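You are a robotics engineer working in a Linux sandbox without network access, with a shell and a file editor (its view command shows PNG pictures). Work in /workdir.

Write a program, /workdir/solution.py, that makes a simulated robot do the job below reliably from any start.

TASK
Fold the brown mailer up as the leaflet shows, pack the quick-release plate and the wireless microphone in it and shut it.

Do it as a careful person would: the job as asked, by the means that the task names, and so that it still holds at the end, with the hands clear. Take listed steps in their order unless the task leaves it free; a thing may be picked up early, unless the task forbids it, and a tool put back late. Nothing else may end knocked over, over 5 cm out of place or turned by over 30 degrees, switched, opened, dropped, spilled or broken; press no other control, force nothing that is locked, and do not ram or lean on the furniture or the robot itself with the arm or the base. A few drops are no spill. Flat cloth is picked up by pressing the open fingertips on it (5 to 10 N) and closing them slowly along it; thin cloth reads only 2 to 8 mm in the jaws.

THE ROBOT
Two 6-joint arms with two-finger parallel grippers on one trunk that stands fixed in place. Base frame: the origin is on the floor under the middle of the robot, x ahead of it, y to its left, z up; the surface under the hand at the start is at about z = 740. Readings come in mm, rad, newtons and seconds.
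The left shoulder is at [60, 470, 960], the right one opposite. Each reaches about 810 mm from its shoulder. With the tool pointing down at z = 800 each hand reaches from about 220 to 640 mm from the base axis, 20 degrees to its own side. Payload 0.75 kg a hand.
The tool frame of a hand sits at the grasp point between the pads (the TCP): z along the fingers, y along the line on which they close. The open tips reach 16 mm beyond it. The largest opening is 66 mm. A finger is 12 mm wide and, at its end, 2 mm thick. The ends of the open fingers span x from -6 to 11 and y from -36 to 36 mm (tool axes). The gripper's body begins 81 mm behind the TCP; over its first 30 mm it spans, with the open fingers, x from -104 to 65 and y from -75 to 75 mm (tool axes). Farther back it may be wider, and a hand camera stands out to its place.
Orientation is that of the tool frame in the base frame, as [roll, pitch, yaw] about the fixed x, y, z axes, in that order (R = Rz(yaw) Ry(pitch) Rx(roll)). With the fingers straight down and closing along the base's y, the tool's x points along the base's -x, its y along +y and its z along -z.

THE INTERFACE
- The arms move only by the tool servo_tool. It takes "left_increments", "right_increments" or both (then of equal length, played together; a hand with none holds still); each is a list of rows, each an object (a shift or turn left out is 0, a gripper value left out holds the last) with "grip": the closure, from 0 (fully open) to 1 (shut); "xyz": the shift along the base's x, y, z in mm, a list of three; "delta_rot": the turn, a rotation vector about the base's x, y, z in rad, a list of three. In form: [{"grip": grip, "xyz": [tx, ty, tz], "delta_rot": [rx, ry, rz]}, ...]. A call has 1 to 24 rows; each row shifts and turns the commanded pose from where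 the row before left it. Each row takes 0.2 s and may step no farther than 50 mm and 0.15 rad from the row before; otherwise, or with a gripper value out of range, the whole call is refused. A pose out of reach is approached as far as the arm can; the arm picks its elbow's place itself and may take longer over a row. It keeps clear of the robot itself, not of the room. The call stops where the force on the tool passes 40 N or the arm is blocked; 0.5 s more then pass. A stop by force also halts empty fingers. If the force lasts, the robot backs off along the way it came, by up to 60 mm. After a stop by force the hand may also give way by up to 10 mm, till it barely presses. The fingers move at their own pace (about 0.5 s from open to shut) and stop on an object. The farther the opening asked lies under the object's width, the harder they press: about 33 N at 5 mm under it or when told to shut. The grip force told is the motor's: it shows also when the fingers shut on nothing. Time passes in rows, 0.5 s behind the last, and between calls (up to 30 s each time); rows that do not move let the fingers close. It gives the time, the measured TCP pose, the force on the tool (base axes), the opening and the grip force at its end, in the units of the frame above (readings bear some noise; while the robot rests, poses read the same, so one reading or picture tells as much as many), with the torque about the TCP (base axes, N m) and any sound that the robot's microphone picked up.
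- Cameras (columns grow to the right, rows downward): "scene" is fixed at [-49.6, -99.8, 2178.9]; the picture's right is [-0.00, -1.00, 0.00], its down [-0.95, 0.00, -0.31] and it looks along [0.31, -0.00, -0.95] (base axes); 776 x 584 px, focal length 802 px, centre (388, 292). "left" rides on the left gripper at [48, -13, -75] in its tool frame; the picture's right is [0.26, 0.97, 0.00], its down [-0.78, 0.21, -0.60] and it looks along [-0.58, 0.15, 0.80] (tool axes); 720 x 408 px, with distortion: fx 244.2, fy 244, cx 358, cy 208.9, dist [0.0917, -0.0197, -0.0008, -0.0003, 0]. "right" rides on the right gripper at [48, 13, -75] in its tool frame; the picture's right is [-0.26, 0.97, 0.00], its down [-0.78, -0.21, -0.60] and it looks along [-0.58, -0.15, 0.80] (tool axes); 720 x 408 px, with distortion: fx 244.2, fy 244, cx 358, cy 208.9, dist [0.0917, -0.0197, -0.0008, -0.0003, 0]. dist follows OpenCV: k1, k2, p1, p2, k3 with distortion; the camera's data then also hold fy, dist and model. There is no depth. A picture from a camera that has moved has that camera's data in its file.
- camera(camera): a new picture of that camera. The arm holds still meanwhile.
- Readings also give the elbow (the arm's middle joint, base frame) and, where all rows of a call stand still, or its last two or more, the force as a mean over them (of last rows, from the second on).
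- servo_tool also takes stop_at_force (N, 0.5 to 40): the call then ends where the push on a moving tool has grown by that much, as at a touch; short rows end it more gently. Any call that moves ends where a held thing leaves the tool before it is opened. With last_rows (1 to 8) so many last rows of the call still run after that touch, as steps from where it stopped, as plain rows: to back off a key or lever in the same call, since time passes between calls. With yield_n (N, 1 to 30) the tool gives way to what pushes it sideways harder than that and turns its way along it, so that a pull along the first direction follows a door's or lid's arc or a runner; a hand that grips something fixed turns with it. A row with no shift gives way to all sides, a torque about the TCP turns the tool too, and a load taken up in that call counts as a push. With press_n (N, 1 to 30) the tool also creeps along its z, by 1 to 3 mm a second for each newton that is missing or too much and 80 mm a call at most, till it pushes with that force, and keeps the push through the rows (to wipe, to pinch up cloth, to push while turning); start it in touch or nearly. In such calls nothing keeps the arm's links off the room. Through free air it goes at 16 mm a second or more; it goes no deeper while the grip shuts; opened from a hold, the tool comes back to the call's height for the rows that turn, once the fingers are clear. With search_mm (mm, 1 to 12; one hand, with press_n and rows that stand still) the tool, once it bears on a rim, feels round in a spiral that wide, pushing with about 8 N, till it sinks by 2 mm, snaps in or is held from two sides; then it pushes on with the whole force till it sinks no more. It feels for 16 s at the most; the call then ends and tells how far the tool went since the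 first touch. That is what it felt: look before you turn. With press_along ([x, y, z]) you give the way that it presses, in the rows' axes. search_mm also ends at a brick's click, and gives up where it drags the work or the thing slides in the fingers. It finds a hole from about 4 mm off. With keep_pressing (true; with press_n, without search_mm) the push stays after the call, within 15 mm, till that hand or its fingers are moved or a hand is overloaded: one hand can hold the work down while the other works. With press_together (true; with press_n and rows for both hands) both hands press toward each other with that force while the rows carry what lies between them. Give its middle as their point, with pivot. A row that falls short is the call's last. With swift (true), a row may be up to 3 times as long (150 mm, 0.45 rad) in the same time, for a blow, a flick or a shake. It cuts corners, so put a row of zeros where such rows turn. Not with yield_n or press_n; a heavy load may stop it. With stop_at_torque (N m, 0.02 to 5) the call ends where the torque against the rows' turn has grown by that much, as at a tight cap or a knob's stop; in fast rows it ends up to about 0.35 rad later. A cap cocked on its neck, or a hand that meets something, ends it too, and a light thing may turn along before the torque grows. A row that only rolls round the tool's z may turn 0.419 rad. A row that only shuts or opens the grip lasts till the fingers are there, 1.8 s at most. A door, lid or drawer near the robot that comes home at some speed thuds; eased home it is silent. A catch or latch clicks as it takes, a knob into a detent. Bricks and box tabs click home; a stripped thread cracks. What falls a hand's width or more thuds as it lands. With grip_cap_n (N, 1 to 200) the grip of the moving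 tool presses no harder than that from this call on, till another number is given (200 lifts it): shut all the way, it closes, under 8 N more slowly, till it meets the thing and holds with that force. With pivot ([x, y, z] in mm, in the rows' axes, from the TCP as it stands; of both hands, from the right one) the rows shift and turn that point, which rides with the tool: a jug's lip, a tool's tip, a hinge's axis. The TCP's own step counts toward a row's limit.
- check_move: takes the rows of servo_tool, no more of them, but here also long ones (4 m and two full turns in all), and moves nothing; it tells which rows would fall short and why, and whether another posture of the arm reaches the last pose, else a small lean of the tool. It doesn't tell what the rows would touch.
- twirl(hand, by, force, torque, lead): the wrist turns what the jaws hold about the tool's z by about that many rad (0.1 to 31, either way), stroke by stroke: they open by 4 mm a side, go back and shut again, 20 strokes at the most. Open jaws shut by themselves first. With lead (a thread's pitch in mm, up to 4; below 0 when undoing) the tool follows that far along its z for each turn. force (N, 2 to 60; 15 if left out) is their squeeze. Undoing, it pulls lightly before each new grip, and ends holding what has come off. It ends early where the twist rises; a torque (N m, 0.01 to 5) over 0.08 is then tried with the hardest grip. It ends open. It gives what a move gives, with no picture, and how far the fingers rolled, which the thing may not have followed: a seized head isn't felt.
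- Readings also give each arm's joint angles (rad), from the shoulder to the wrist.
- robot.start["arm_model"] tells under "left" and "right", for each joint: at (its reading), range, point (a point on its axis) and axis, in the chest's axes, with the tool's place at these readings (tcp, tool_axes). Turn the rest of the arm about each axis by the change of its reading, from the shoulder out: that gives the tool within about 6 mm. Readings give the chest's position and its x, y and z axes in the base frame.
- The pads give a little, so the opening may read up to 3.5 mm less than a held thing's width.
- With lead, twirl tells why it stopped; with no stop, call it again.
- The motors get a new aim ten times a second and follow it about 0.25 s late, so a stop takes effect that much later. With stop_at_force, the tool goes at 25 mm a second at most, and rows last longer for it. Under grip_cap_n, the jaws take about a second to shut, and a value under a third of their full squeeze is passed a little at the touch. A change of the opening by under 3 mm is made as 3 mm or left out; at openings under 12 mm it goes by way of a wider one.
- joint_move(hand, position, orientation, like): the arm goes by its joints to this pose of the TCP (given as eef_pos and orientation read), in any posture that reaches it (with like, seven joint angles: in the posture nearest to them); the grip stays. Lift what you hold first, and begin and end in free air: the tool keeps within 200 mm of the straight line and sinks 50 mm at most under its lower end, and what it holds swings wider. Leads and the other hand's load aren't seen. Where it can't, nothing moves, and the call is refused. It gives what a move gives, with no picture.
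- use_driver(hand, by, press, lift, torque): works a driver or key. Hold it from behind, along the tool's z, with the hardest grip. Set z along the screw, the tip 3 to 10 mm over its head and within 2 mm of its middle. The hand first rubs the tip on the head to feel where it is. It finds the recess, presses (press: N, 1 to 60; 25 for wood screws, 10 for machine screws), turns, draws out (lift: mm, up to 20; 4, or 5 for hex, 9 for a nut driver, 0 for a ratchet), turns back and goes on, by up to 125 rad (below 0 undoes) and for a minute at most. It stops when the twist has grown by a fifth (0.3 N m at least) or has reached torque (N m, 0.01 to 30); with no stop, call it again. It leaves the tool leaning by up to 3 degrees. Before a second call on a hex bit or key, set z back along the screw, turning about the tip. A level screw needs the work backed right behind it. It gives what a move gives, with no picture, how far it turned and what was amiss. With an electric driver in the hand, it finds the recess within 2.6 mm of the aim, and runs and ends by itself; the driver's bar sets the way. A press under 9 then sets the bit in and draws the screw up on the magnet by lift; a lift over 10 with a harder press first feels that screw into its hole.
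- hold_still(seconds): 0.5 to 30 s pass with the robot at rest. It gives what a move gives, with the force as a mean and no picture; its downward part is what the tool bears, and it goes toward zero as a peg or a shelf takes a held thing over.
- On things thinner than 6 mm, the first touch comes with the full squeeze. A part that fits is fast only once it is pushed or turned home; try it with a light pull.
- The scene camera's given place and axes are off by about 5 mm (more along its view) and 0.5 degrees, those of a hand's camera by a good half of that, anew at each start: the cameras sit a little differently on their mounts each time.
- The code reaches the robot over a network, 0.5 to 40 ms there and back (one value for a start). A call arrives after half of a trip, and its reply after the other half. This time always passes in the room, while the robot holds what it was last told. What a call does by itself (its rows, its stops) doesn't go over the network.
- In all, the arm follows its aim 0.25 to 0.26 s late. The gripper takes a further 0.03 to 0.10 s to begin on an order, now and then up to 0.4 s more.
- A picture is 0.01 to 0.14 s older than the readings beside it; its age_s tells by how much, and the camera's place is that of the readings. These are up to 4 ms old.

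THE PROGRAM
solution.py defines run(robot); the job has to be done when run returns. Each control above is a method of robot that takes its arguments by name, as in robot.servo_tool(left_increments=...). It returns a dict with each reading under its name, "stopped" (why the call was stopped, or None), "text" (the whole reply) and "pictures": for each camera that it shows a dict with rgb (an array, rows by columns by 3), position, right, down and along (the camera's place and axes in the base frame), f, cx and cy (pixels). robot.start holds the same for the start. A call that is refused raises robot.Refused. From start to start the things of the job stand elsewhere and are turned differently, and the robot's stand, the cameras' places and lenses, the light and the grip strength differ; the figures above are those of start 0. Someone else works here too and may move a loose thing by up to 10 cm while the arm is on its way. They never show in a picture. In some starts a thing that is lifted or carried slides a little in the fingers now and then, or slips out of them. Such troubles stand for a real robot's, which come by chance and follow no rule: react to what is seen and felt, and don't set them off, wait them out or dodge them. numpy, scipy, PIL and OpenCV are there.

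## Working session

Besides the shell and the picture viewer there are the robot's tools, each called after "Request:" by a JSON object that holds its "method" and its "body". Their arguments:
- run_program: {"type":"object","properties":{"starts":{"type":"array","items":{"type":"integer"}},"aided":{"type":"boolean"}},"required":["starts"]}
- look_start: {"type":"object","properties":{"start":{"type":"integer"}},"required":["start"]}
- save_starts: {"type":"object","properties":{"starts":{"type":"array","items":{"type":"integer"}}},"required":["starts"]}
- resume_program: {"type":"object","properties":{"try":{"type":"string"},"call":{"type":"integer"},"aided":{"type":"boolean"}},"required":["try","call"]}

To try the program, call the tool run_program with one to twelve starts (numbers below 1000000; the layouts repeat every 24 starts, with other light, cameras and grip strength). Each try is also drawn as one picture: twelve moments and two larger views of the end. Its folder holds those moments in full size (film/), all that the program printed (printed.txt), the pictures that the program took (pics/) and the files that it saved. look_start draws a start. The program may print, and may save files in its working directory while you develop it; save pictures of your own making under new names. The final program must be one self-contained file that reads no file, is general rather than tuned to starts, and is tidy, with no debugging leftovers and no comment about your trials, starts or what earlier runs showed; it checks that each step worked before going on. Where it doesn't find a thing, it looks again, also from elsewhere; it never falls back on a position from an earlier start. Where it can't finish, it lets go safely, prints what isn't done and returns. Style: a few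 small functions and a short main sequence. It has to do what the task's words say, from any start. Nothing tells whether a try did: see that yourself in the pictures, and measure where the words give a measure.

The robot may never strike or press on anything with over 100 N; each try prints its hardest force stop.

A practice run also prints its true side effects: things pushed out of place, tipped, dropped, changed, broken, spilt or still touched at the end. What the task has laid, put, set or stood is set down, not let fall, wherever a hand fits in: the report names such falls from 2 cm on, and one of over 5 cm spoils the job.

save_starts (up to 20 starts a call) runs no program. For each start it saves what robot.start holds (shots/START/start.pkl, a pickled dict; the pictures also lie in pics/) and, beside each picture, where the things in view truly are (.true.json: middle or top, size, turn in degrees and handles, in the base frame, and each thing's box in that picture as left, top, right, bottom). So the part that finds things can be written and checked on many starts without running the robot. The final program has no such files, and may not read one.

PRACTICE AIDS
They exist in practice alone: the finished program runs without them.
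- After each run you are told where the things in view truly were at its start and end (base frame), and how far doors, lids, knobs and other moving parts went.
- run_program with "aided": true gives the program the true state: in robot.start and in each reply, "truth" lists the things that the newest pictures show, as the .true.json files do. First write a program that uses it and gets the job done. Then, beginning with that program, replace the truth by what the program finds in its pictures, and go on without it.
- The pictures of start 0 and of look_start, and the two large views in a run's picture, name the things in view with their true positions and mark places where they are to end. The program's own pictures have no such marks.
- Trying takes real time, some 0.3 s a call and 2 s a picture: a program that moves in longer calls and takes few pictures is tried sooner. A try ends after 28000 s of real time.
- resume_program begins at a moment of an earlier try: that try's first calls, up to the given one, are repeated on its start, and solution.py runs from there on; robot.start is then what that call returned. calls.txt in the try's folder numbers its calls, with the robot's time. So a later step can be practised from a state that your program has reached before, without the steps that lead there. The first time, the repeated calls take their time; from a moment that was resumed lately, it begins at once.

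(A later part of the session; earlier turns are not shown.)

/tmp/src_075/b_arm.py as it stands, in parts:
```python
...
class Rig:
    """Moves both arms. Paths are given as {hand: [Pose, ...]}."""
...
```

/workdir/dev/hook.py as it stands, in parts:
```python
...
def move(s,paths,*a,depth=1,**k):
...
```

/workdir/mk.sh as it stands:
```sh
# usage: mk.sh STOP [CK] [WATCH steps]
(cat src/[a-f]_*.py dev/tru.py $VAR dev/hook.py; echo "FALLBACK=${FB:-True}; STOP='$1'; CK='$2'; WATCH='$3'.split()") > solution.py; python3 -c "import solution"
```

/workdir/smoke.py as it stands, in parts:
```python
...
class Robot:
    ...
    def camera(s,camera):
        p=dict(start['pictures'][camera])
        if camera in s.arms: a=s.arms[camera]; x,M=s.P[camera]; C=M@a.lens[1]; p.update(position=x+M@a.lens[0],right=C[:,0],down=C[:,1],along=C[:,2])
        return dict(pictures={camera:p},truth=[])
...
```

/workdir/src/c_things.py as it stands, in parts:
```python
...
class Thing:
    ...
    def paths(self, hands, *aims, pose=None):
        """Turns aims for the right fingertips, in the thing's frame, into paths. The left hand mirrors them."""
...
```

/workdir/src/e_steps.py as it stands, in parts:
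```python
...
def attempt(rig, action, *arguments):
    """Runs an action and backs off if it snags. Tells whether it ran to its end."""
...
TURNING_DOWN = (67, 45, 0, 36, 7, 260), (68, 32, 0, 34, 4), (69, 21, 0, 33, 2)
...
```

Request:
{"method": "run_program", "body": {"starts": [91,113,94,122,127,135,140,141], "aided": true}}

```text
start 91: the program ran to its end; ended at 1050 s after 653 calls; force stops 0; side effects: none; picture: runs/076_start91/film.png
truly, at the start (base frame, mm): brown mailer middle [411.0, -49.0, 741.0], turned 138.0 degrees; quick-release plate middle [476.0, 329.0, 748.0], turned 112.0 degrees; brown mailer inside top [409.0, -52.0, 743.0], turned 138.0 degrees; wireless microphone middle [406.0, -409.0, 749.0], turned 137.0 degrees; brown mailer right front ear middle [383.0, 101.0, 741.0], turned to -0.0 degrees (shut 90.0, open 0.0); brown mailer right wall top middle [290.0, 62.0, 741.0], turned to 0.0 degrees (shut 90.0, open 0.0); brown mailer right inner wall middle [264.0, 85.0, 741.0], turned to 0.0 degrees (shut 90.0, open 0.0); brown mailer left lid wing middle [368.0, -261.0, 741.0], turned to 0.0 degrees (shut 90.0, open 0.0); brown mailer right outer wall middle [315.0, 38.0, 741.0], turned to 0.0 degrees (shut 90.0, open 0.0); brown mailer left back ear middle [440.0, -199.0, 741.0], turned to 0.0 degrees (shut 90.0, open 0.0); brown mailer lid middle [287.0, -186.0, 741.0], turned to -0.0 degrees (shut 90.0, open 0.0); brown mailer back wall middle [349.0, -118.0, 741.0], turned to -0.0 degrees (shut 90.0, open 0.0); brown mailer right back ear middle [259.0, -34.0, 741.0], turned to 0.0 degrees (shut 90.0, open 0.0); brown mailer front wall middle [474.0, 19.0, 741.0], turned to 0.0 degrees (shut 90.0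, open 0.0); brown mailer tuck flap middle [228.0, -250.0, 741.0], turned to -0.0 degrees (shut 90.0, open 0.0); brown mailer left outer wall middle [507.0, -137.0, 741.0], turned to 0.0 degrees (shut 90.0, open 0.0)
truly, at the end (base frame, mm): brown mailer middle [390.0, 21.0, 741.0], turned -97.0 degrees; quick-release plate middle [399.0, 431.0, 748.0], turned 147.0 degrees; brown mailer inside top [394.0, 21.0, 743.0], turned -97.0 degrees; wireless microphone middle [409.0, -431.0, 749.0], turned -148.0 degrees; brown mailer left inner wall middle [414.0, 216.0, 756.0], turned to 24.2 degrees (shut 90.0, open 0.0); brown mailer left wall top middle [410.0, 185.0, 742.0], turned to 0.8 degrees (shut 90.0, open 0.0); brown mailer left front ear middle [357.0, 123.0, 779.0], turned to 86.2 degrees (shut 90.0, open 0.0); brown mailer left outer wall middle [406.0, 150.0, 742.0], turned to 0.7 degrees (shut 90.0, open 0.0); brown mailer right inner wall middle [376.0, -87.0, 809.0], turned to 72.7 degrees (shut 90.0, open 0.0); brown mailer right outer wall middle [375.0, -96.0, 766.0], turned to 51.5 degrees (shut 90.0, open 0.0); brown mailer left back ear middle [450.0, 112.0, 780.0], turned to 84.2 degrees (shut 90.0, open 0.0); brown mailer right lid wing middle [488.0, -102.0, 854.0], turned to 0.2 degrees (shut 90.0, open 0.0); brown mailer right front ear middle [333.0, -68.0, 779.0], turned to 87.7 degrees (shut 90.0, open 0.0); brown mailer left lid wing middle [515.0, 117.0, 854.0], turned to 0.5 degrees (shut 90.0, open 0.0); brown mailer right back ear middle [426.0, -82.0, 780.0], turned to 83.6 degrees (shut 90.0, open 0.0); brown mailer front wall middle [319.0, 30.0, 771.0], turned to 71.4 degrees (shut 90.0, open 0.0)
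truly, parts that move: brown mailer right front ear turns from 90 (shut) to 0 (open) degrees: -0 at the start, -16.4 to 172 on the way, 87.7 at the end; brown mailer right wall top turns from 90 (shut) to 0 (open) degrees: 0 at the start, -0.3 to 63.3 on the way, 34.5 at the end; brown mailer right inner wall turns from 90 (shut) to 0 (open) degrees: 0 at the start, 0 to 120.9 on the way, 72.7 at the end; brown mailer left lid wing turns from 90 (shut) to 0 (open) degrees: 0 at the start, 0 to 0.6 on the way, 0.5 at the end; brown mailer right outer wall turns from 90 (shut) to 0 (open) degrees: 0 at the start, -0.3 to 95 on the way, 51.5 at the end; brown mailer left back ear turns from 90 (shut) to 0 (open) degrees: 0 at the start, -17.3 to 166 on the way, 84.2 at the end; brown mailer lid turns from 90 (shut) to 0 (open) degrees: -0 at the start, -0.9 to 0.2 on the way, -0.9 at the end; brown mailer back wall turns from 90 (shut) to 0 (open) degrees: -0 at the start, -0.4 to 138.8 on the way, 65.9 at the end
FAIL lockR the side does not lock

start 113: the program ran to its end; ended at 1066 s after 628 calls; force stops 0; side effects: none; picture: runs/076_start113/film.png
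truly, at the start (base frame, mm): brown mailer middle [365.0, -16.0, 741.0], turned -59.0 degrees; quick-release plate middle [634.0, 241.0, 748.0], turned -171.0 degrees; brown mailer inside top [368.0, -13.0, 743.0], turned -59.0 degrees; wireless microphone middle [284.0, -228.0, 749.0], turned -3.0 degrees; brown mailer right front ear middle [349.0, -168.0, 741.0], turned to -0.0 degrees (shut 90.0, open 0.0); brown mailer front wall middle [285.0, -63.0, 741.0], turned to 0.0 degrees (shut 90.0, open 0.0); brown mailer right outer wall middle [432.0, -127.0, 741.0], turned to 0.0 degrees (shut 90.0, open 0.0); brown mailer left outer wall middle [297.0, 96.0, 741.0], turned to 0.0 degrees (shut 90.0, open 0.0); brown mailer left wall top middle [279.0, 126.0, 741.0], turned to 0.0 degrees (shut 90.0, open 0.0); brown mailer left back ear middle [380.0, 137.0, 741.0], turned to 0.0 degrees (shut 90.0, open 0.0); brown mailer left inner wall middle [262.0, 155.0, 741.0], turned to 0.0 degrees (shut 90.0, open 0.0); brown mailer right wall top middle [450.0, -157.0, 741.0], turned to 0.0 degrees (shut 90.0, open 0.0); brown mailer right inner wall middle [468.0, -186.0, 741.0], turned to 0.0 degrees (shut 90.0, open 0.0); brown mailer left front ear middle [223.0, 42.0, 741.0], turned to -0.0 degrees (shut 90.0, open 0.0); brown mailer left lid wing middle [466.0, 175.0, 741.0], turned to 0.0 degrees (shut 90.0, open 0.0); brown mailer back wall middle [444.0, 33.0, 741.0], turned to -0.0 degrees (shut 90.0, open 0.0)
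truly, at the end (base frame, mm): brown mailer middle [361.0, -5.0, 741.0], turned -93.0 degrees; brown mailer right wall top middle [355.0, -100.0, 805.0], turned to 79.4 degrees (shut 90.0, open 0.0); brown mailer right outer wall middle [355.0, -103.0, 773.0], turned to 89.7 degrees (shut 90.0, open 0.0); brown mailer right inner wall middle [355.0, -96.0, 775.0], turned to 99.8 degrees (shut 90.0, open 0.0); brown mailer left wall top middle [367.0, 90.0, 805.0], turned to 79.7 degrees (shut 90.0, open 0.0); brown mailer right lid wing middle [356.0, -92.0, 779.0], turned to 89.1 degrees (shut 90.0, open 0.0); brown mailer left outer wall middle [367.0, 93.0, 773.0], turned to 89.6 degrees (shut 90.0, open 0.0); brown mailer left inner wall middle [366.0, 86.0, 775.0], turned to 99.6 degrees (shut 90.0, open 0.0); brown mailer left lid wing middle [367.0, 82.0, 779.0], turned to 89.1 degrees (shut 90.0, open 0.0); brown mailer lid middle [361.0, -5.0, 802.0], turned to 91.3 degrees (shut 90.0, open 0.0); brown mailer front wall middle [299.0, -1.0, 773.0], turned to 89.2 degrees (shut 90.0, open 0.0); brown mailer back wall middle [422.0, -9.0, 773.0], turned to 91.0 degrees (shut 90.0, open 0.0); leaflet middle [750.0, -277.0, 873.0], turned -80.0 degrees
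truly, parts that move: brown mailer right front ear turns from 90 (shut) to 0 (open) degrees: -0 at the start, -16.4 to 172 on the way, 89.6 at the end; brown mailer front wall turns from 90 (shut) to 0 (open) degrees: 0 at the start, -0.4 to 139.2 on the way, 89.2 at the end; brown mailer right outer wall turns from 90 (shut) to 0 (open) degrees: 0 at the start, 0 to 91.6 on the way, 89.7 at the end; brown mailer left outer wall turns from 90 (shut) to 0 (open) degrees: 0 at the start, -0.1 to 90.4 on the way, 89.6 at the end; brown mailer left wall top turns from 90 (shut) to 0 (open) degrees: 0 at the start, 0 to 98 on the way, 79.7 at the end; brown mailer left back ear turns from 90 (shut) to 0 (open) degrees: 0 at the start, -16.7 to 163.8 on the way, 89.6 at the end; brown mailer left inner wall turns from 90 (shut) to 0 (open) degrees: 0 at the start, 0 to 109.8 on the way, 99.6 at the end; brown mailer right wall top turns from 90 (shut) to 0 (open) degrees: 0 at the start, 0 to 89.7 on the way, 79.4 at the end

start 94: the program ran to its end; ended at 1102 s after 647 calls; force stops 0; side effects: none; picture: runs/076_start94/film.png
truly, at the start (base frame, mm): brown mailer middle [367.0, -24.0, 741.0], turned -161.0 degrees; quick-release plate middle [423.0, 269.0, 748.0], turned -108.0 degrees; brown mailer inside top [368.0, -28.0, 743.0], turned -161.0 degrees; wireless microphone middle [400.0, -438.0, 749.0], turned -165.0 degrees; brown mailer front wall middle [336.0, 63.0, 741.0], turned to 0.0 degrees (shut 90.0, open 0.0); brown mailer left front ear middle [452.0, 102.0, 741.0], turned to -0.0 degrees (shut 90.0, open 0.0); brown mailer right front ear middle [221.0, 22.0, 741.0], turned to -0.0 degrees (shut 90.0, open 0.0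); brown mailer right back ear middle [281.0, -151.0, 741.0], turned to 0.0 degrees (shut 90.0, open 0.0); brown mailer left outer wall middle [489.0, 18.0, 741.0], turned to 0.0 degrees (shut 90.0, open 0.0); brown mailer back wall middle [397.0, -112.0, 741.0], turned to -0.0 degrees (shut 90.0, open 0.0); brown mailer right lid wing middle [323.0, -236.0, 741.0], turned to 0.0 degrees (shut 90.0, open 0.0); brown mailer right outer wall middle [244.0, -67.0, 741.0], turned to 0.0 degrees (shut 90.0, open 0.0); brown mailer left wall top middle [522.0, 30.0, 741.0], turned to 0.0 degrees (shut 90.0, open 0.0); brown mailer lid middle [427.0, -199.0, 741.0], turned to -0.0 degrees (shut 90.0, open 0.0); brown mailer right wall top middle [211.0, -78.0, 741.0], turned to 0.0 degrees (shut 90.0, open 0.0); brown mailer right inner wall middle [178.0, -90.0, 741.0], turned to 0.0 degrees (shut 90.0, open 0.0)
truly, at the end (base frame, mm): brown mailer left wall top middle [360.0, 101.0, 805.0], turned to 79.8 degrees (shut 90.0, open 0.0); brown mailer left outer wall middle [360.0, 104.0, 773.0], turned to 89.6 degrees (shut 90.0, open 0.0); brown mailer right wall top middle [362.0, -90.0, 805.0], turned to 80.6 degrees (shut 90.0, open 0.0); brown mailer left inner wall middle [360.0, 97.0, 775.0], turned to 99.5 degrees (shut 90.0, open 0.0); brown mailer left lid wing middle [361.0, 93.0, 779.0], turned to 89.1 degrees (shut 90.0, open 0.0); brown mailer right outer wall middle [362.0, -93.0, 773.0], turned to 89.6 degrees (shut 90.0, open 0.0); brown mailer right inner wall middle [362.0, -86.0, 775.0], turned to 98.6 degrees (shut 90.0, open 0.0); brown mailer right lid wing middle [362.0, -82.0, 779.0], turned to 89.1 degrees (shut 90.0, open 0.0); brown mailer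 lid middle [362.0, 5.0, 802.0], turned to 91.5 degrees (shut 90.0, open 0.0); brown mailer front wall middle [299.0, 5.0, 773.0], turned to 89.3 degrees (shut 90.0, open 0.0); brown mailer tuck flap middle [302.0, 5.0, 772.0], turned to 88.1 degrees (shut 90.0, open 0.0); brown mailer back wall middle [422.0, 6.0, 773.0], turned to 90.7 degrees (shut 90.0, open 0.0); leaflet middle [715.0, -410.0, 873.0], turned -88.0 degrees
truly, parts that move: brown mailer front wall turns from 90 (shut) to 0 (open) degrees: 0 at the start, -0.2 to 139.1 on the way, 89.3 at the end; brown mailer left front ear turns from 90 (shut) to 0 (open) degrees: -0 at the start, -17 to 169.8 on the way, 89.6 at the end; brown mailer right front ear turns from 90 (shut) to 0 (open) degrees: -0 at the start, -16 to 171.3 on the way, 89.5 at the end; brown mailer right back ear turns from 90 (shut) to 0 (open) degrees: 0 at the start, -17 to 162.8 on the way, 89.6 at the end; brown mailer left outer wall turns from 90 (shut) to 0 (open) degrees: 0 at the start, -0.1 to 90.4 on the way, 89.6 at the end; brown mailer back wall turns from 90 (shut) to 0 (open) degrees: -0 at the start, -0.3 to 139.5 on the way, 90.7 at the end; brown mailer right lid wing turns from 90 (shut) to 0 (open) degrees: 0 at the start, -0.4 to 105.1 on the way, 89.1 at the end; brown mailer right outer wall turns from 90 (shut) to 0 (open) degrees: 0 at the start, -0.2 to 94.2 on the way, 89.6 at the end

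start 122: the program ran to its end; ended at 1107 s after 668 calls; force stops 1, the hardest at 40 N; side effects: none; picture: runs/076_start122/film.png
truly, at the start (base frame, mm): brown mailer middle [321.0, -17.0, 741.0], turned -107.0 degrees; quick-release plate middle [441.0, 317.0, 748.0], turned -82.0 degrees; brown mailer inside top [325.0, -18.0, 743.0], turned -107.0 degrees; wireless microphone middle [457.0, -281.0, 749.0], turned 89.0 degrees; brown mailer right back ear middle [372.0, -161.0, 741.0], turned to 0.0 degrees (shut 90.0, open 0.0); brown mailer right lid wing middle [465.0, -178.0, 741.0], turned to 0.0 degrees (shut 90.0, open 0.0); brown mailer right wall top middle [272.0, -174.0, 741.0], turned to 0.0 degrees (shut 90.0, open 0.0); brown mailer right outer wall middle [282.0, -141.0, 741.0], turned to 0.0 degrees (shut 90.0, open 0.0); brown mailer right inner wall middle [261.0, -207.0, 741.0], turned to 0.0 degrees (shut 90.0, open 0.0); brown mailer back wall middle [410.0, -45.0, 741.0], turned to -0.0 degrees (shut 90.0, open 0.0); brown mailer left outer wall middle [360.0, 107.0, 741.0], turned to 0.0 degrees (shut 90.0, open 0.0); brown mailer left wall top middle [371.0, 141.0, 741.0], turned to 0.0 degrees (shut 90.0, open 0.0); brown mailer left front ear middle [271.0, 128.0, 741.0], turned to -0.0 degrees (shut 90.0, open 0.0); brown mailer left inner wall middle [381.0, 173.0, 741.0], turned to 0.0 degrees (shut 90.0, open 0.0); brown mailer lid middle [497.0, -72.0, 741.0], turned to -0.0 degrees (shut 90.0, open 0.0); brown mailer right front ear middle [197.0, -106.0, 741.0], turned to -0.0 degrees (shut 90.0, open 0.0)
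truly, at the end (base frame, mm): brown mailer left wall top middle [358.0, 107.0, 805.0], turned to 79.6 degrees (shut 90.0, open 0.0); brown mailer left outer wall middle [358.0, 110.0, 773.0], turned to 89.7 degrees (shut 90.0, open 0.0); brown mailer left inner wall middle [357.0, 103.0, 775.0], turned to 99.7 degrees (shut 90.0, open 0.0); brown mailer left lid wing middle [358.0, 99.0, 779.0], turned to 89.1 degrees (shut 90.0, open 0.0); brown mailer right wall top middle [357.0, -83.0, 805.0], turned to 79.9 degrees (shut 90.0, open 0.0); brown mailer right outer wall middle [357.0, -87.0, 773.0], turned to 89.6 degrees (shut 90.0, open 0.0); brown mailer right inner wall middle [357.0, -80.0, 775.0], turned to 99.4 degrees (shut 90.0, open 0.0); brown mailer right lid wing middle [357.0, -76.0, 779.0], turned to 89.1 degrees (shut 90.0, open 0.0); brown mailer lid middle [358.0, 12.0, 802.0], turned to 91.4 degrees (shut 90.0, open 0.0); brown mailer front wall middle [295.0, 12.0, 773.0], turned to 89.3 degrees (shut 90.0, open 0.0); brown mailer tuck flap middle [298.0, 12.0, 772.0], turned to 88.2 degrees (shut 90.0, open 0.0); brown mailer back wall middle [418.0, 11.0, 773.0], turned to 90.8 degrees (shut 90.0, open 0.0); leaflet middle [727.0, -352.0, 873.0], turned -91.0 degrees
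truly, parts that move: brown mailer right back ear turns from 90 (shut) to 0 (open) degrees: 0 at the start, -17.1 to 165.3 on the way, 89.6 at the end; brown mailer right lid wing turns from 90 (shut) to 0 (open) degrees: 0 at the start, -1.5 to 105.7 on the way, 89.1 at the end; brown mailer right wall top turns from 90 (shut) to 0 (open) degrees: 0 at the start, 0 to 97.2 on the way, 79.9 at the end; brown mailer right outer wall turns from 90 (shut) to 0 (open) degrees: 0 at the start, 0 to 92.7 on the way, 89.6 at the end; brown mailer right inner wall turns from 90 (shut) to 0 (open) degrees: 0 at the start, 0 to 111.2 on the way, 99.4 at the end; brown mailer back wall turns from 90 (shut) to 0 (open) degrees: -0 at the start, -0.3 to 139 on the way, 90.8 at the end; brown mailer left outer wall turns from 90 (shut) to 0 (open) degrees: 0 at the start, -0.1 to 90.4 on the way, 89.7 at the end; brown mailer left wall top turns from 90 (shut) to 0 (open) degrees: 0 at the start, 0 to 98.8 on the way, 79.6 at the end
Backing off: the microphone is not where it was
Backing off: stopped in row 24 (right hand): the force on the tool passed its limit at 40 N (the readings are from after the stop); the commanded pose is now the measured one

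start 127: the program ran to its end; ended at 1014 s after 608 calls; force stops 0; side effects: none; picture: runs/076_start127/film.png
truly, at the start (base frame, mm): brown mailer middle [300.0, -25.0, 741.0], turned -102.0 degrees; quick-release plate middle [489.0, 365.0, 748.0], turned -31.0 degrees; brown mailer inside top [304.0, -25.0, 743.0], turned -102.0 degrees; wireless microphone middle [382.0, -278.0, 749.0], turned 32.0 degrees; brown mailer left wall top middle [335.0, 137.0, 741.0], turned to 0.0 degrees (shut 90.0, open 0.0); brown mailer left outer wall middle [327.0, 103.0, 741.0], turned to 0.0 degrees (shut 90.0, open 0.0); brown mailer left inner wall middle [342.0, 170.0, 741.0], turned to 0.0 degrees (shut 90.0, open 0.0); brown mailer left front ear middle [236.0, 115.0, 741.0], turned to -0.0 degrees (shut 90.0, open 0.0); brown mailer left back ear middle [415.0, 76.0, 741.0], turned to 0.0 degrees (shut 90.0, open 0.0); brown mailer right back ear middle [363.0, -164.0, 741.0], turned to 0.0 degrees (shut 90.0, open 0.0); brown mailer right outer wall middle [272.0, -152.0, 741.0], turned to 0.0 degrees (shut 90.0, open 0.0); brown mailer right wall top middle [265.0, -186.0, 741.0], turned to 0.0 degrees (shut 90.0, open 0.0); brown mailer back wall middle [391.0, -44.0, 741.0], turned to -0.0 degrees (shut 90.0, open 0.0); brown mailer right inner wall middle [258.0, -219.0, 741.0], turned to 0.0 degrees (shut 90.0, open 0.0); brown mailer front wall middle [209.0, -5.0, 741.0], turned to 0.0 degrees (shut 90.0, open 0.0); brown mailer right lid wing middle [458.0, -172.0, 741.0], turned to 0.0 degrees (shut 90.0, open 0.0)
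truly, at the end (base frame, mm): brown mailer middle [350.0, 4.0, 741.0], turned -89.0 degrees; brown mailer left wall top middle [349.0, 99.0, 805.0], turned to 79.6 degrees (shut 90.0, open 0.0); brown mailer right wall top middle [352.0, -92.0, 805.0], turned to 82.2 degrees (shut 90.0, open 0.0); brown mailer left outer wall middle [349.0, 102.0, 773.0], turned to 89.6 degrees (shut 90.0, open 0.0); brown mailer left inner wall middle [349.0, 95.0, 775.0], turned to 99.6 degrees (shut 90.0, open 0.0); brown mailer right outer wall middle [352.0, -95.0, 773.0], turned to 89.6 degrees (shut 90.0, open 0.0); brown mailer left lid wing middle [350.0, 91.0, 779.0], turned to 89.1 degrees (shut 90.0, open 0.0); brown mailer right inner wall middle [352.0, -88.0, 774.0], turned to 97.1 degrees (shut 90.0, open 0.0); leaflet middle [677.0, -273.0, 873.0], turned -106.0 degrees; brown mailer lid middle [351.0, 4.0, 802.0], turned to 91.5 degrees (shut 90.0, open 0.0); brown mailer tuck flap middle [292.0, 3.0, 772.0], turned to 88.1 degrees (shut 90.0, open 0.0); brown mailer front wall middle [289.0, 3.0, 773.0], turned to 89.3 degrees (shut 90.0, open 0.0); brown mailer back wall middle [411.0, 5.0, 773.0], turned to 90.7 degrees (shut 90.0, open 0.0)
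truly, parts that move: brown mailer left wall top turns from 90 (shut) to 0 (open) degrees: 0 at the start, 0 to 98 on the way, 79.6 at the end; brown mailer left outer wall turns from 90 (shut) to 0 (open) degrees: 0 at the start, -0.2 to 90.4 on the way, 89.6 at the end; brown mailer left inner wall turns from 90 (shut) to 0 (open) degrees: 0 at the start, 0 to 109.6 on the way, 99.6 at the end; brown mailer left front ear turns from 90 (shut) to 0 (open) degrees: -0 at the start, -16.3 to 170.4 on the way, 89.6 at the end; brown mailer left back ear turns from 90 (shut) to 0 (open) degrees: 0 at the start, -17.8 to 165.6 on the way, 89.6 at the end; brown mailer right back ear turns from 90 (shut) to 0 (open) degrees: 0 at the start, -16.3 to 165 on the way, 89.6 at the end; brown mailer right outer wall turns from 90 (shut) to 0 (open) degrees: 0 at the start, -0.3 to 90.4 on the way, 89.6 at the end; brown mailer right wall top turns from 90 (shut) to 0 (open) degrees: 0 at the start, 0 to 97.9 on the way, 82.2 at the end

start 135: the program ran to its end; ended at 1015 s after 635 calls; force stops 0; side effects: none; picture: runs/076_start135/film.png
truly, at the start (base frame, mm): brown mailer middle [337.0, 22.0, 741.0], turned 162.0 degrees; quick-release plate middle [407.0, 220.0, 748.0], turned -65.0 degrees; brown mailer inside top [335.0, 18.0, 743.0], turned 162.0 degrees; wireless microphone middle [481.0, -379.0, 749.0], turned -29.0 degrees; brown mailer left lid wing middle [384.0, -189.0, 741.0], turned to 0.0 degrees (shut 90.0, open 0.0); brown mailer left back ear middle [425.0, -103.0, 741.0], turned to 0.0 degrees (shut 90.0, open 0.0); brown mailer lid middle [279.0, -154.0, 741.0], turned to -0.0 degrees (shut 90.0, open 0.0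); brown mailer tuck flap middle [252.0, -237.0, 741.0], turned to -0.0 degrees (shut 90.0, open 0.0); brown mailer back wall middle [308.0, -67.0, 741.0], turned to -0.0 degrees (shut 90.0, open 0.0); brown mailer left outer wall middle [460.0, -19.0, 741.0], turned to 0.0 degrees (shut 90.0, open 0.0); brown mailer left wall top middle [493.0, -29.0, 741.0], turned to 0.0 degrees (shut 90.0, open 0.0); brown mailer left inner wall middle [526.0, -40.0, 741.0], turned to 0.0 degrees (shut 90.0, open 0.0); brown mailer right outer wall middle [213.0, 62.0, 741.0], turned to 0.0 degrees (shut 90.0, open 0.0); brown mailer right front ear middle [249.0, 147.0, 741.0], turned to -0.0 degrees (shut 90.0, open 0.0); brown mailer front wall middle [366.0, 110.0, 741.0], turned to 0.0 degrees (shut 90.0, open 0.0); brown mailer right wall top middle [180.0, 73.0, 741.0], turned to 0.0 degrees (shut 90.0, open 0.0)
truly, at the end (base frame, mm): brown mailer middle [397.0, 16.0, 741.0], turned -101.0 degrees; quick-release plate middle [397.0, 428.0, 748.0], turned -32.0 degrees; brown mailer inside top [401.0, 16.0, 743.0], turned -101.0 degrees; wireless microphone middle [403.0, -433.0, 749.0], turned 35.0 degrees; brown mailer left inner wall middle [435.0, 209.0, 755.0], turned to 23.3 degrees (shut 90.0, open 0.0); brown mailer left wall top middle [429.0, 178.0, 742.0], turned to 0.7 degrees (shut 90.0, open 0.0); brown mailer right wall top middle [370.0, -118.0, 794.0], turned to 38.2 degrees (shut 90.0, open 0.0); brown mailer left front ear middle [372.0, 120.0, 779.0], turned to 86.5 degrees (shut 90.0, open 0.0); brown mailer left outer wall middle [422.0, 144.0, 742.0], turned to 0.7 degrees (shut 90.0, open 0.0); brown mailer right inner wall middle [376.0, -90.0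, 808.0], turned to 70.9 degrees (shut 90.0, open 0.0); brown mailer right outer wall middle [374.0, -99.0, 766.0], turned to 51.6 degrees (shut 90.0, open 0.0); brown mailer right lid wing middle [488.0, -114.0, 853.0], turned to 0.5 degrees (shut 90.0, open 0.0); brown mailer right back ear middle [426.0, -89.0, 781.0], turned to 85.1 degrees (shut 90.0, open 0.0); brown mailer right front ear middle [334.0, -70.0, 779.0], turned to 86.0 degrees (shut 90.0, open 0.0); brown mailer left back ear middle [465.0, 103.0, 780.0], turned to 83.4 degrees (shut 90.0, open 0.0); brown mailer left lid wing middle [531.0, 102.0, 853.0], turned to 0.4 degrees (shut 90.0, open 0.0)
truly, parts that move: brown mailer left lid wing turns from 90 (shut) to 0 (open) degrees: 0 at the start, 0 to 0.4 on the way, 0.4 at the end; brown mailer left back ear turns from 90 (shut) to 0 (open) degrees: 0 at the start, -17 to 164.5 on the way, 83.4 at the end; brown mailer lid turns from 90 (shut) to 0 (open) degrees: -0 at the start, -0.8 to 0.4 on the way, -0.5 at the end; brown mailer tuck flap turns from 90 (shut) to 0 (open) degrees: -0 at the start, -0 to 0.5 on the way, 0.4 at the end; brown mailer back wall turns from 90 (shut) to 0 (open) degrees: -0 at the start, -0.3 to 138.3 on the way, 64.6 at the end; brown mailer left outer wall turns from 90 (shut) to 0 (open) degrees: 0 at the start, -0.1 to 1.5 on the way, 0.7 at the end; brown mailer left wall top turns from 90 (shut) to 0 (open) degrees: 0 at the start, 0 to 11.4 on the way, 0.7 at the end; brown mailer left inner wall turns from 90 (shut) to 0 (open) degrees: 0 at the start, 0 to 54.1 on the way, 23.3 at the end
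Backing off: the item is not in the fingers
FAIL lockR the side does not lock

start 140: the program ran to its end; ended at 1132 s after 670 calls; force stops 0; side effects: none; picture: runs/076_start140/film.png
truly, at the start (base frame, mm): brown mailer middle [373.0, -49.0, 741.0], turned 161.0 degrees; quick-release plate middle [310.0, 247.0, 748.0], turned -78.0 degrees; brown mailer inside top [371.0, -53.0, 743.0], turned 161.0 degrees; wireless microphone middle [484.0, -358.0, 749.0], turned 75.0 degrees; brown mailer left lid wing middle [417.0, -260.0, 741.0], turned to 0.0 degrees (shut 90.0, open 0.0); brown mailer left back ear middle [459.0, -176.0, 741.0], turned to 0.0 degrees (shut 90.0, open 0.0); brown mailer lid middle [313.0, -224.0, 741.0], turned to -0.0 degrees (shut 90.0, open 0.0); brown mailer back wall middle [342.0, -137.0, 741.0], turned to -0.0 degrees (shut 90.0, open 0.0); brown mailer right front ear middle [287.0, 77.0, 741.0], turned to -0.0 degrees (shut 90.0, open 0.0); brown mailer tuck flap middle [284.0, -307.0, 741.0], turned to -0.0 degrees (shut 90.0, open 0.0); brown mailer front wall middle [403.0, 39.0, 741.0], turned to 0.0 degrees (shut 90.0, open 0.0); brown mailer left outer wall middle [496.0, -91.0, 741.0], turned to 0.0 degrees (shut 90.0, open 0.0); brown mailer right outer wall middle [250.0, -7.0, 741.0], turned to 0.0 degrees (shut 90.0, open 0.0); brown mailer left wall top middle [529.0, -103.0, 741.0], turned to 0.0 degrees (shut 90.0, open 0.0); brown mailer right wall top middle [217.0, 4.0, 741.0], turned to 0.0 degrees (shut 90.0, open 0.0); brown mailer right lid wing middle [208.0, -189.0, 741.0], turned to 0.0 degrees (shut 90.0, open 0.0)
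truly, at the end (base frame, mm): brown mailer right wall top middle [354.0, -96.0, 805.0], turned to 83.2 degrees (shut 90.0, open 0.0); brown mailer left wall top middle [367.0, 94.0, 805.0], turned to 79.4 degrees (shut 90.0, open 0.0); brown mailer right outer wall middle [354.0, -99.0, 773.0], turned to 89.6 degrees (shut 90.0, open 0.0); brown mailer left outer wall middle [367.0, 98.0, 773.0], turned to 89.7 degrees (shut 90.0, open 0.0); brown mailer right inner wall middle [355.0, -92.0, 774.0], turned to 96.1 degrees (shut 90.0, open 0.0); brown mailer left inner wall middle [367.0, 91.0, 775.0], turned to 99.9 degrees (shut 90.0, open 0.0); brown mailer left lid wing middle [367.0, 87.0, 779.0], turned to 89.1 degrees (shut 90.0, open 0.0); brown mailer lid middle [361.0, -1.0, 802.0], turned to 91.5 degrees (shut 90.0, open 0.0); brown mailer front wall middle [299.0, 4.0, 773.0], turned to 89.3 degrees (shut 90.0, open 0.0); brown mailer back wall middle [422.0, -5.0, 773.0], turned to 90.7 degrees (shut 90.0, open 0.0); leaflet middle [707.0, -413.0, 873.0], turned -88.0 degrees
truly, parts that move: brown mailer left lid wing turns from 90 (shut) to 0 (open) degrees: 0 at the start, 0 to 101.9 on the way, 89.1 at the end; brown mailer left back ear turns from 90 (shut) to 0 (open) degrees: 0 at the start, -17.1 to 164.5 on the way, 89.6 at the end; brown mailer lid turns from 90 (shut) to 0 (open) degrees: -0 at the start, -2.3 to 91.5 on the way, 91.5 at the end; brown mailer back wall turns from 90 (shut) to 0 (open) degrees: -0 at the start, -0.4 to 139.1 on the way, 90.7 at the end; brown mailer right front ear turns from 90 (shut) to 0 (open) degrees: -0 at the start, -16.6 to 170.6 on the way, 89.6 at the end; brown mailer tuck flap turns from 90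 (shut) to 0 (open) degrees: -0 at the start, -0 to 119.1 on the way, 88.1 at the end; brown mailer front wall turns from 90 (shut) to 0 (open) degrees: 0 at the start, -0.6 to 139.2 on the way, 89.3 at the end; brown mailer left outer wall turns from 90 (shut) to 0 (open) degrees: 0 at the start, -0.1 to 90.4 on the way, 89.7 at the end

start 141: the program ran to its end; ended at 1057 s after 642 calls; force stops 1, the hardest at 40 N; side effects: none; picture: runs/076_start141/film.png
truly, at the start (base frame, mm): brown mailer middle [321.0, -18.0, 741.0], turned -61.0 degrees; quick-release plate middle [570.0, 232.0, 748.0], turned 66.0 degrees; brown mailer inside top [324.0, -16.0, 743.0], turned -61.0 degrees; wireless microphone middle [286.0, -317.0, 749.0], turned -12.0 degrees; brown mailer right wall top middle [400.0, -162.0, 741.0], turned to 0.0 degrees (shut 90.0, open 0.0); brown mailer right inner wall middle [416.0, -193.0, 741.0], turned to 0.0 degrees (shut 90.0, open 0.0); brown mailer right outer wall middle [383.0, -132.0, 741.0], turned to 0.0 degrees (shut 90.0, open 0.0); brown mailer right front ear middle [299.0, -169.0, 741.0], turned to -0.0 degrees (shut 90.0, open 0.0); brown mailer left back ear middle [343.0, 134.0, 741.0], turned to 0.0 degrees (shut 90.0, open 0.0); brown mailer right back ear middle [460.0, -81.0, 741.0], turned to 0.0 degrees (shut 90.0, open 0.0); brown mailer back wall middle [403.0, 27.0, 741.0], turned to -0.0 degrees (shut 90.0, open 0.0); brown mailer left outer wall middle [258.0, 96.0, 741.0], turned to 0.0 degrees (shut 90.0, open 0.0); brown mailer left wall top middle [242.0, 127.0, 741.0], turned to 0.0 degrees (shut 90.0, open 0.0); brown mailer left lid wing middle [431.0, 168.0, 741.0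], turned to 0.0 degrees (shut 90.0, open 0.0); brown mailer left inner wall middle [225.0, 157.0, 741.0], turned to 0.0 degrees (shut 90.0, open 0.0); brown mailer lid middle [483.0, 71.0, 741.0], turned to -0.0 degrees (shut 90.0, open 0.0)
truly, at the end (base frame, mm): brown mailer left wall top middle [366.0, 107.0, 805.0], turned to 79.3 degrees (shut 90.0, open 0.0); brown mailer left outer wall middle [366.0, 110.0, 773.0], turned to 89.7 degrees (shut 90.0, open 0.0); brown mailer left inner wall middle [366.0, 103.0, 775.0], turned to 99.9 degrees (shut 90.0, open 0.0); brown mailer left lid wing middle [367.0, 99.0, 779.0], turned to 89.1 degrees (shut 90.0, open 0.0); brown mailer right wall top middle [362.0, -83.0, 805.0], turned to 79.8 degrees (shut 90.0, open 0.0); brown mailer right outer wall middle [362.0, -87.0, 773.0], turned to 89.6 degrees (shut 90.0, open 0.0); brown mailer right inner wall middle [362.0, -80.0, 775.0], turned to 99.5 degrees (shut 90.0, open 0.0); brown mailer right lid wing middle [363.0, -76.0, 779.0], turned to 89.1 degrees (shut 90.0, open 0.0); leaflet middle [678.0, -387.0, 873.0], turned -104.0 degrees; brown mailer lid middle [365.0, 12.0, 802.0], turned to 91.5 degrees (shut 90.0, open 0.0); brown mailer front wall middle [302.0, 13.0, 773.0], turned to 89.3 degrees (shut 90.0, open 0.0); brown mailer tuck flap middle [306.0, 13.0, 772.0], turned to 88.1 degrees (shut 90.0, open 0.0); brown mailer back wall middle [425.0, 10.0, 773.0], turned to 90.7 degrees (shut 90.0, open 0.0)
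truly, parts that move: brown mailer right wall top turns from 90 (shut) to 0 (open) degrees: 0 at the start, 0 to 94.4 on the way, 79.8 at the end; brown mailer right inner wall turns from 90 (shut) to 0 (open) degrees: 0 at the start, 0 to 110.2 on the way, 99.5 at the end; brown mailer right outer wall turns from 90 (shut) to 0 (open) degrees: 0 at the start, 0 to 93.7 on the way, 89.6 at the end; brown mailer right front ear turns from 90 (shut) to 0 (open) degrees: -0 at the start, -16.6 to 170.3 on the way, 89.6 at the end; brown mailer left back ear turns from 90 (shut) to 0 (open) degrees: 0 at the start, -16.7 to 167.7 on the way, 89.6 at the end; brown mailer right back ear turns from 90 (shut) to 0 (open) degrees: 0 at the start, -17.1 to 165.3 on the way, 89.6 at the end; brown mailer back wall turns from 90 (shut) to 0 (open) degrees: -0 at the start, -0.1 to 138.9 on the way, 90.7 at the end; brown mailer left outer wall turns from 90 (shut) to 0 (open) degrees: 0 at the start, -0.2 to 90.4 on the way, 89.7 at the end
Backing off: stopped in row 1 (right hand): the force on the tool passed its limit at 40 N (the readings are from after the stop); the commanded pose is now the measured one
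```

```bash
cd /workdir; for s in 91 135; do echo "== $s"; sed -n '/# lockR/,$p' runs/076_start$s/log.txt | sed -E 's/lfe[-0-9]+ lbe[-0-9]+//; s/ l[wot]-?[01]//g; s/\.0//g' | cut -c1-150 | head -38; done
```

```text
== 91
# lockR call 455 t 694
    . 458 hold_floor l[-3,1,3] 
    . 461 raise_side r[0,-7,-2] 
    . 463 raise_side r[-1,0,-1] 
    . 464 free_floor l[0,0,-2] 
    . 468 clamp_ears l[-2,0,1] 
    . 469 clamp_ears l[-1,0,-1]w6 
    . 470 roll_over r[-1,-1,-1] 
    . 471 roll_over r[-3,2,-2] 
    . 472 roll_over r[-2,2,-1] 
    . 473 roll_over r[-8,11,-1] 
    . 474 roll_over r[0,2,-1] 
    . 476 close_side r[-1,5,1]w8.4 [395, 7, 743] -90 1 F83 B83  rfe90 rbe90 ro90 rt63 ri117
    . 478 seat_tabs r[-1,1,-2]w63.4 [395, 7, 741] -90  F84 B83  rfe88 rbe84 ro54 rt34 ri66
    . 479 free_ears l[-2,3,-3] 
  look 0.22 0.50 0.47 0.45 at (395 7 -90.2)  err [0.4 0.7 -0.1] F71 L-1  li24 rfe88 rbe84 ro54 rt34(42) ri66(59)
    . 495 clamp_ears l[-1,-1,0] 
    . 496 clamp_ears l[-1,0,-3] 
    . 501 roll_again r[-1,1,0] [395, 14, 741] -91  F88 B88  rfe89 rbe89 ro89 rt53 ri107
    . 503 close_side r[-1,4,2]w8.4 [394, 13, 743] -92 1 F88 B88  rfe90 rbe90 ro90 rt59 ri120
    . 505 seat_tabs r[-3,3,6]w8.6 [393, 12, 741] -92  F88 B88  rfe90 rbe90 ro90 rt60 ri120
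    . 507 seat_tabs r[-3,3,3]w8.4 [393, 12, 741] -92  F88 B88  rfe90 rbe90 ro90 rt60 ri119
    . 509 close_side r[2,3,4]w8.4 [394, 12, 741] -92  F88 B88  rfe90 rbe90 ro90 rt59 ri121
    . 511 seat_tabs r[2,3,13]w8.4 [394, 12, 741] -92  F88 B88  rfe90 rbe90 ro90 rt60 ri119
    . 513 seat_tabs r[2,3,9]w8.4 [394, 12, 741] -92  F88 B88  rfe90 rbe90 ro90 rt60 ri119
    . 515 seat_tabs r[0,0,0] [394, 11, 742] -92  B88  rfe88 rbe86 ro54 rt34 ri71
    . 518 seat_tabs r[0,0,-2] [394, 11, 741] -92  B88  rfe87 rbe86 ro52 rt34 ri71
    . 519 free_ears l[-2,1,-3] 
  look 0.22 0.49 0.44 0.43 at (394 11 -91.9)  err [0.3 0.5 0] F71 L-1  li24 rfe87 rbe84 ro52 rt34(42) ri71(64)
    . 535 clamp_ears l[-1,0,1] 
    . 536 clamp_ears l[-1,-1,-2] 
    . 541 roll_again r[-2,2,-1] [395, 19, 741] -93  F89 B89  rfe90 rbe90 ro89 rt51 ri110
    . 543 close_side r[-2,4,1]w8.4 [393, 17, 744] -94 1 F89 B89  rfe90 rbe90 ro90 rt59 ri121
    . 545 seat_tabs r[-5,2,-2]w9.6 [392, 15, 741] -94  F89 B89  rfe90 rbe90 ro90 rt61 ri119
    . 547 seat_tabs r[-5,0,-5]w8.4 [391, 12, 741] -94  F89 B89  rfe90 rbe90 ro90 rt60 ri119
    . 549 close_side r[2,1,0]w8.4 [392, 14, 743] -94 1 F89 B90  rfe90 rbe90 ro90 rt59 ri121
    . 551 seat_tabs r[0,1,6]w8.6 [391, 13, 741] -95  F89 B90  rfe90 rbe90 ro90 rt60 ri120
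    . 553 seat_tabs r[0,1,3]w8.4 [391, 13, 741] -95  F89 B90  rfe90 rbe90 ro90 rt60 ri119
== 135
# lockR call 437 t 655.1
    . 440 hold_floor l[-3,0,1] 
    . 443 raise_side r[-1,-6,-3] 
    . 445 raise_side r[-1,3,-1] 
    . 446 free_floor l[-1,0,-1] 
    . 450 clamp_ears l[-2,-1,1] 
    . 451 clamp_ears l[-1,-2,-1]w6.7 
    . 452 roll_over r[0,1,-1] 
    . 453 roll_over r[-1,1,-1] 
    . 454 roll_over r[-1,3,2] 
    . 455 roll_over r[-6,13,1] 
    . 456 roll_over r[0,3,0]w34.6 
    . 458 close_side r[0,5,2]w8.5 [402, 9, 743] -93 1 F85 B83  lo2 rfe90 rbe90 ro90 rt69 ri111
    . 460 seat_tabs r[0,1,-1] [402, 8, 741] -93  F85  rfe86 rbe85 rw1 ro53 rt38 ri61
    . 461 free_ears l[-2,2,-2] 
  look 0.28 0.45 0.38 0.38 at (402 8 -93.2)  err [-0.1 -0.5 -0.2] F72 L-1  li24(17) rfe86 rbe85 rw1 ro53 rt38(42) ri61(58)
    . 477 clamp_ears l[-2,1,0] 
    . 478 clamp_ears l[-1,0,-3]w6.6 
    . 483 roll_again r[-1,2,1] [402, 17, 741] -94  F88 B88  rfe90 rbe89 ro89 rt61 ri101
    . 485 close_side r[0,4,1]w8.4 [401, 13, 742] -95 1 F88 B88  rfe90 rbe90 ro90 rt65 ri115
    . 487 seat_tabs r[-1,4,8]w8.5 [401, 12, 741] -95  F88 B88  rfe90 rbe90 ro90 rt66 ri114
    . 489 seat_tabs r[-1,4,5]w8.4 [401, 12, 741] -95  F88 B88  rfe90 rbe90 ro90 rt65 ri114
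    . 491 close_side r[1,4,3]w8.5 [401, 13, 742] -95  F89 B88  rfe90 rbe90 ro90 rt64 ri116
    . 493 seat_tabs r[1,4,11]w8.6 [401, 13, 741] -95  F89 B88  rfe90 rbe90 ro90 rt65 ri115
    . 495 seat_tabs r[1,4,8]w8.5 [401, 13, 741] -95  F89 B88  rfe90 rbe90 ro90 rt66 ri114
    . 497 seat_tabs r[0,0,0] [401, 11, 742] -95  F89  rfe87 rbe86 rw1 ro53 rt38 ri69
    . 500 seat_tabs r[2,0,-1] [401, 11, 741] -95  F89  rfe86 rbe85 rw1 ro51 rt38 ri68
    . 501 free_ears l[-1,1,-2] 
  look 0.29 0.48 0.42 0.43 at (401 11 -95)  err [0.2 -0.4 -0.1] F72 L-1 (5) li24(16) rfe86 rbe85 rw1 ro51 rt38(42) ri68(65)
    . 517 clamp_ears l[-1,-1,0]w64.9 
    . 518 clamp_ears l[-1,0,-3]w6.7 
    . 523 roll_again r[-2,2,1] [402, 18, 741] -96  F88 B89  rfe89 rbe90 ro89 rt58 ri104
    . 525 close_side r[-2,5,1]w8.6 [400, 16, 742] -97 1 F88 B90  rfe90 rbe90 ro90 rt62 ri117
    . 527 seat_tabs r[-3,4,8]w8.6 [399, 15, 741] -97  F88 B90  rfe90 rbe90 ro90 rt63 ri117
    . 529 seat_tabs r[-2,4,4]w8.5 [399, 15, 741] -97  F88 B90  rfe90 rbe90 ro90 rt63 ri117
    . 531 close_side r[3,4,4]w8.4 [400, 16, 741] -97  F88 B90  rfe90 rbe90 ro90 rt63 ri117
    . 533 seat_tabs r[3,4,12]w8.4 [400, 16, 741] -97  F88 B90  rfe90 rbe90 ro90 rt63 ri117
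    . 535 seat_tabs r[3,4,10]w8.2 [400, 16, 741] -97  F88 B90  rfe90 rbe90 ro90 rt63 ri117
```

```bash
cd /workdir && for s in 122 141; do echo "== $s"; grep -B6 -A3 "force on the tool" runs/076_start$s/log.txt | sed -E 's/lfe[-0-9]+ lbe[-0-9]+//; s/ l[wot]-?[01]//g; s/\.0//g' | cut -c1-150 | head -12; done; for s in 113 94 122 127 140 141; do echo "== $s" $(sed -n '/# lockR/,/# packL/p' runs/076_start$s/log.txt | grep -E "close_side|click|roll_again|^#" | sed -E 's/.*close_side ([rl]).*[rl]o[0-9]+ \1t([0-9]+) \1i([0-9]+).*/c\2,\3/; s/.*close_side l.* lo[0-9]+ lt([0-9]+) li([0-9]+).*/c\1,\2/; s/.*roll_again.*/AGAIN/; s/.*click, click/CLICK/; s/# (lock.|packL).*/\1/' | cut -c1-30); done
```

```text
== 122
    . 401 close_side r[2,3,3]w8.6 [390, 5, 741] -89  F86 B87  rfe90 rbe90 ro90 rt70 ri110
    . 403 seat_tabs r[0,1,0] [390, 5, 741] -89  B87  rfe90 rbe90 ro90 rt69 ri109
    . 404 free_ears l[-1,0,-2] 
  look 0.46 0.29 0.27 0.27 at (390 5 -88.9)  err [0.5 -0.1 -0.1] F83 B86 L-1  li23 rfe90 rbe90 ro90 rt69(80) ri109(96)
    . 420 clamp_ears l[-1,1,-3] 
    . 421 clamp_ears l[7,3,4] 
   ! 424 stopped in row 24 (right hand): the force on the tool passed its limit 
    . 425 roll_again r[0,0,0]w40.6 [380, 8, 741] -89  B90  rfe90 rbe90 rw-1 ro89 rt23 ri101
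  SNAG roll_first_side stopped in row 24 (right hand): the force on the tool passed its limit at 40 N (the readin
    . 426 withdraw l[3,-1,8] 
    . 428 withdraw r[2,5,14] 
  look 0.36 0.43 0.40 0.39 at (380 13 -90)  err [0.1 -1 -0] F72 B65(79) L-0(12)  li23 rfe86 rbe83 rw-1(3) ro53 rt40 ri64
== 141
    . 368 close_side r[2,4,4]w8.6 [399, 2, 741] -89  F86 B85  rfe90 rbe90 ro90 rt70 ri110
    . 370 seat_tabs r[2,-1,-1] [399, 2, 741] -89  B86  rfe90 rbe90 ro90 rt69 ri110
    . 371 free_ears l[1,1,-3] 
  look 0.46 0.25 0.25 0.31 at (399 2 -88.9)  err [0.8 0.7 -0.1] F85 B85  li23 rfe90 rbe90 ro90 rt69(80) ri109(101)
    . 387 clamp_ears l[-1,1,-3] 
    . 388 clamp_ears l[5,1,3] 
   ! 392 stopped in row 1 (right hand): the force on the tool passed its limit  
    . 393 roll_again r[0,0,0]w36.5 [393, 4, 741] -88  B91  rfe92 rbe103 rw-2 ro91 rt23 ri104
  SNAG roll_first_side stopped in row 1 (right hand): the force on the tool passed its limit at 40 N (the reading
    . 394 withdraw l[2,-1,9] 
    . 396 withdraw r[2,4,9] 
  look 0.37 0.44 0.41 0.40 at (395 13 -90.5)  err [0.5 -0.4 -0.1] F72 L-1(9)  li22 rfe86 rbe83(91) rw-1(7) ro54 rt42 ri62
== 113 lockR c72,108 AGAIN c74,106 c74,106 CLICK lockL c70,110 AGAIN c71,109 CLICK packL
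== 94 lockR c72,109 AGAIN c77,103 c78,102 CLICK lockL c71,109 AGAIN c76,105 CLICK packL
== 122 lockR c70,110 AGAIN AGAIN c69,111 CLICK lockL c69,111 AGAIN c72,108 c79,101 CLICK packL
== 127 lockR c72,109 AGAIN c77,103 c77,103 CLICK lockL c70,110 AGAIN c71,109 CLICK packL
== 140 lockR c73,107 AGAIN c79,101 c79,101 CLICK lockL c70,110 AGAIN c72,108 c79,101 CLICK packL
== 141 lockR c70,110 AGAIN AGAIN c70,110 c76,104 CLICK lockL c70,110 AGAIN c70,110 c77,104 CLICK packL
```

```bash
cd /workdir && export OMP_NUM_THREADS=1 OPENBLAS_NUM_THREADS=1; grep -n " 694.0 s\| 694 s" runs/076_start91/calls.txt; grep -n " 655.1 s" runs/076_start135/calls.txt
cat > dev/var.py <<'EOF'
def lock_side(rig,box,hand):
    attempt(rig,roll_first_side,box,hand)
_rm=Rig.move
def roll_over(rig, box, hand):
    def go(*stages, aim=on_side, **pace):
        rig.move(box.paths(hand, *starmap(aim, stages)), **pace)
    go((75, 40, 33), (55, 30, 33), (35, 24, 33), (35, 24, 9), aim=under)
    rig.robot.camera(camera=hand)
    go((47, 24, 9), (60, 26, 9, 2), (75, 29, 9, 3), (90, 33, 9, 4), aim=under, step=6)
    rig.robot.camera(camera=hand)
    go((94, 79, 15, 0, 4, 205), (94, 79, 15, 44, 4, 205), step=6, squeeze=4)
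    rig.robot.camera(camera=hand)
    go((92,78,15,44,10,210),(90, 77, 15, 44, 15, 215), (87.5,75,13.5,44,18.5,220), (85, 73, 12, 44, 22, 226), step=2.5)
    rig.robot.camera(camera=hand)
    go((80, 68, 8, 44, 18, 232), (72, 58, 4, 40, 11, 245), *TURNING_DOWN, step=5)
EOF
VAR=dev/var.py FB=False sh mk.sh "lockR" "076_start91/inner.pkl,076_start135/inner.pkl" "roll_over close_side split"
```

```text
450:450 694.0 s joint_move
451:451 694.0 s camera
432:432 655.1 s joint_move
433:433 655.1 s camera
```

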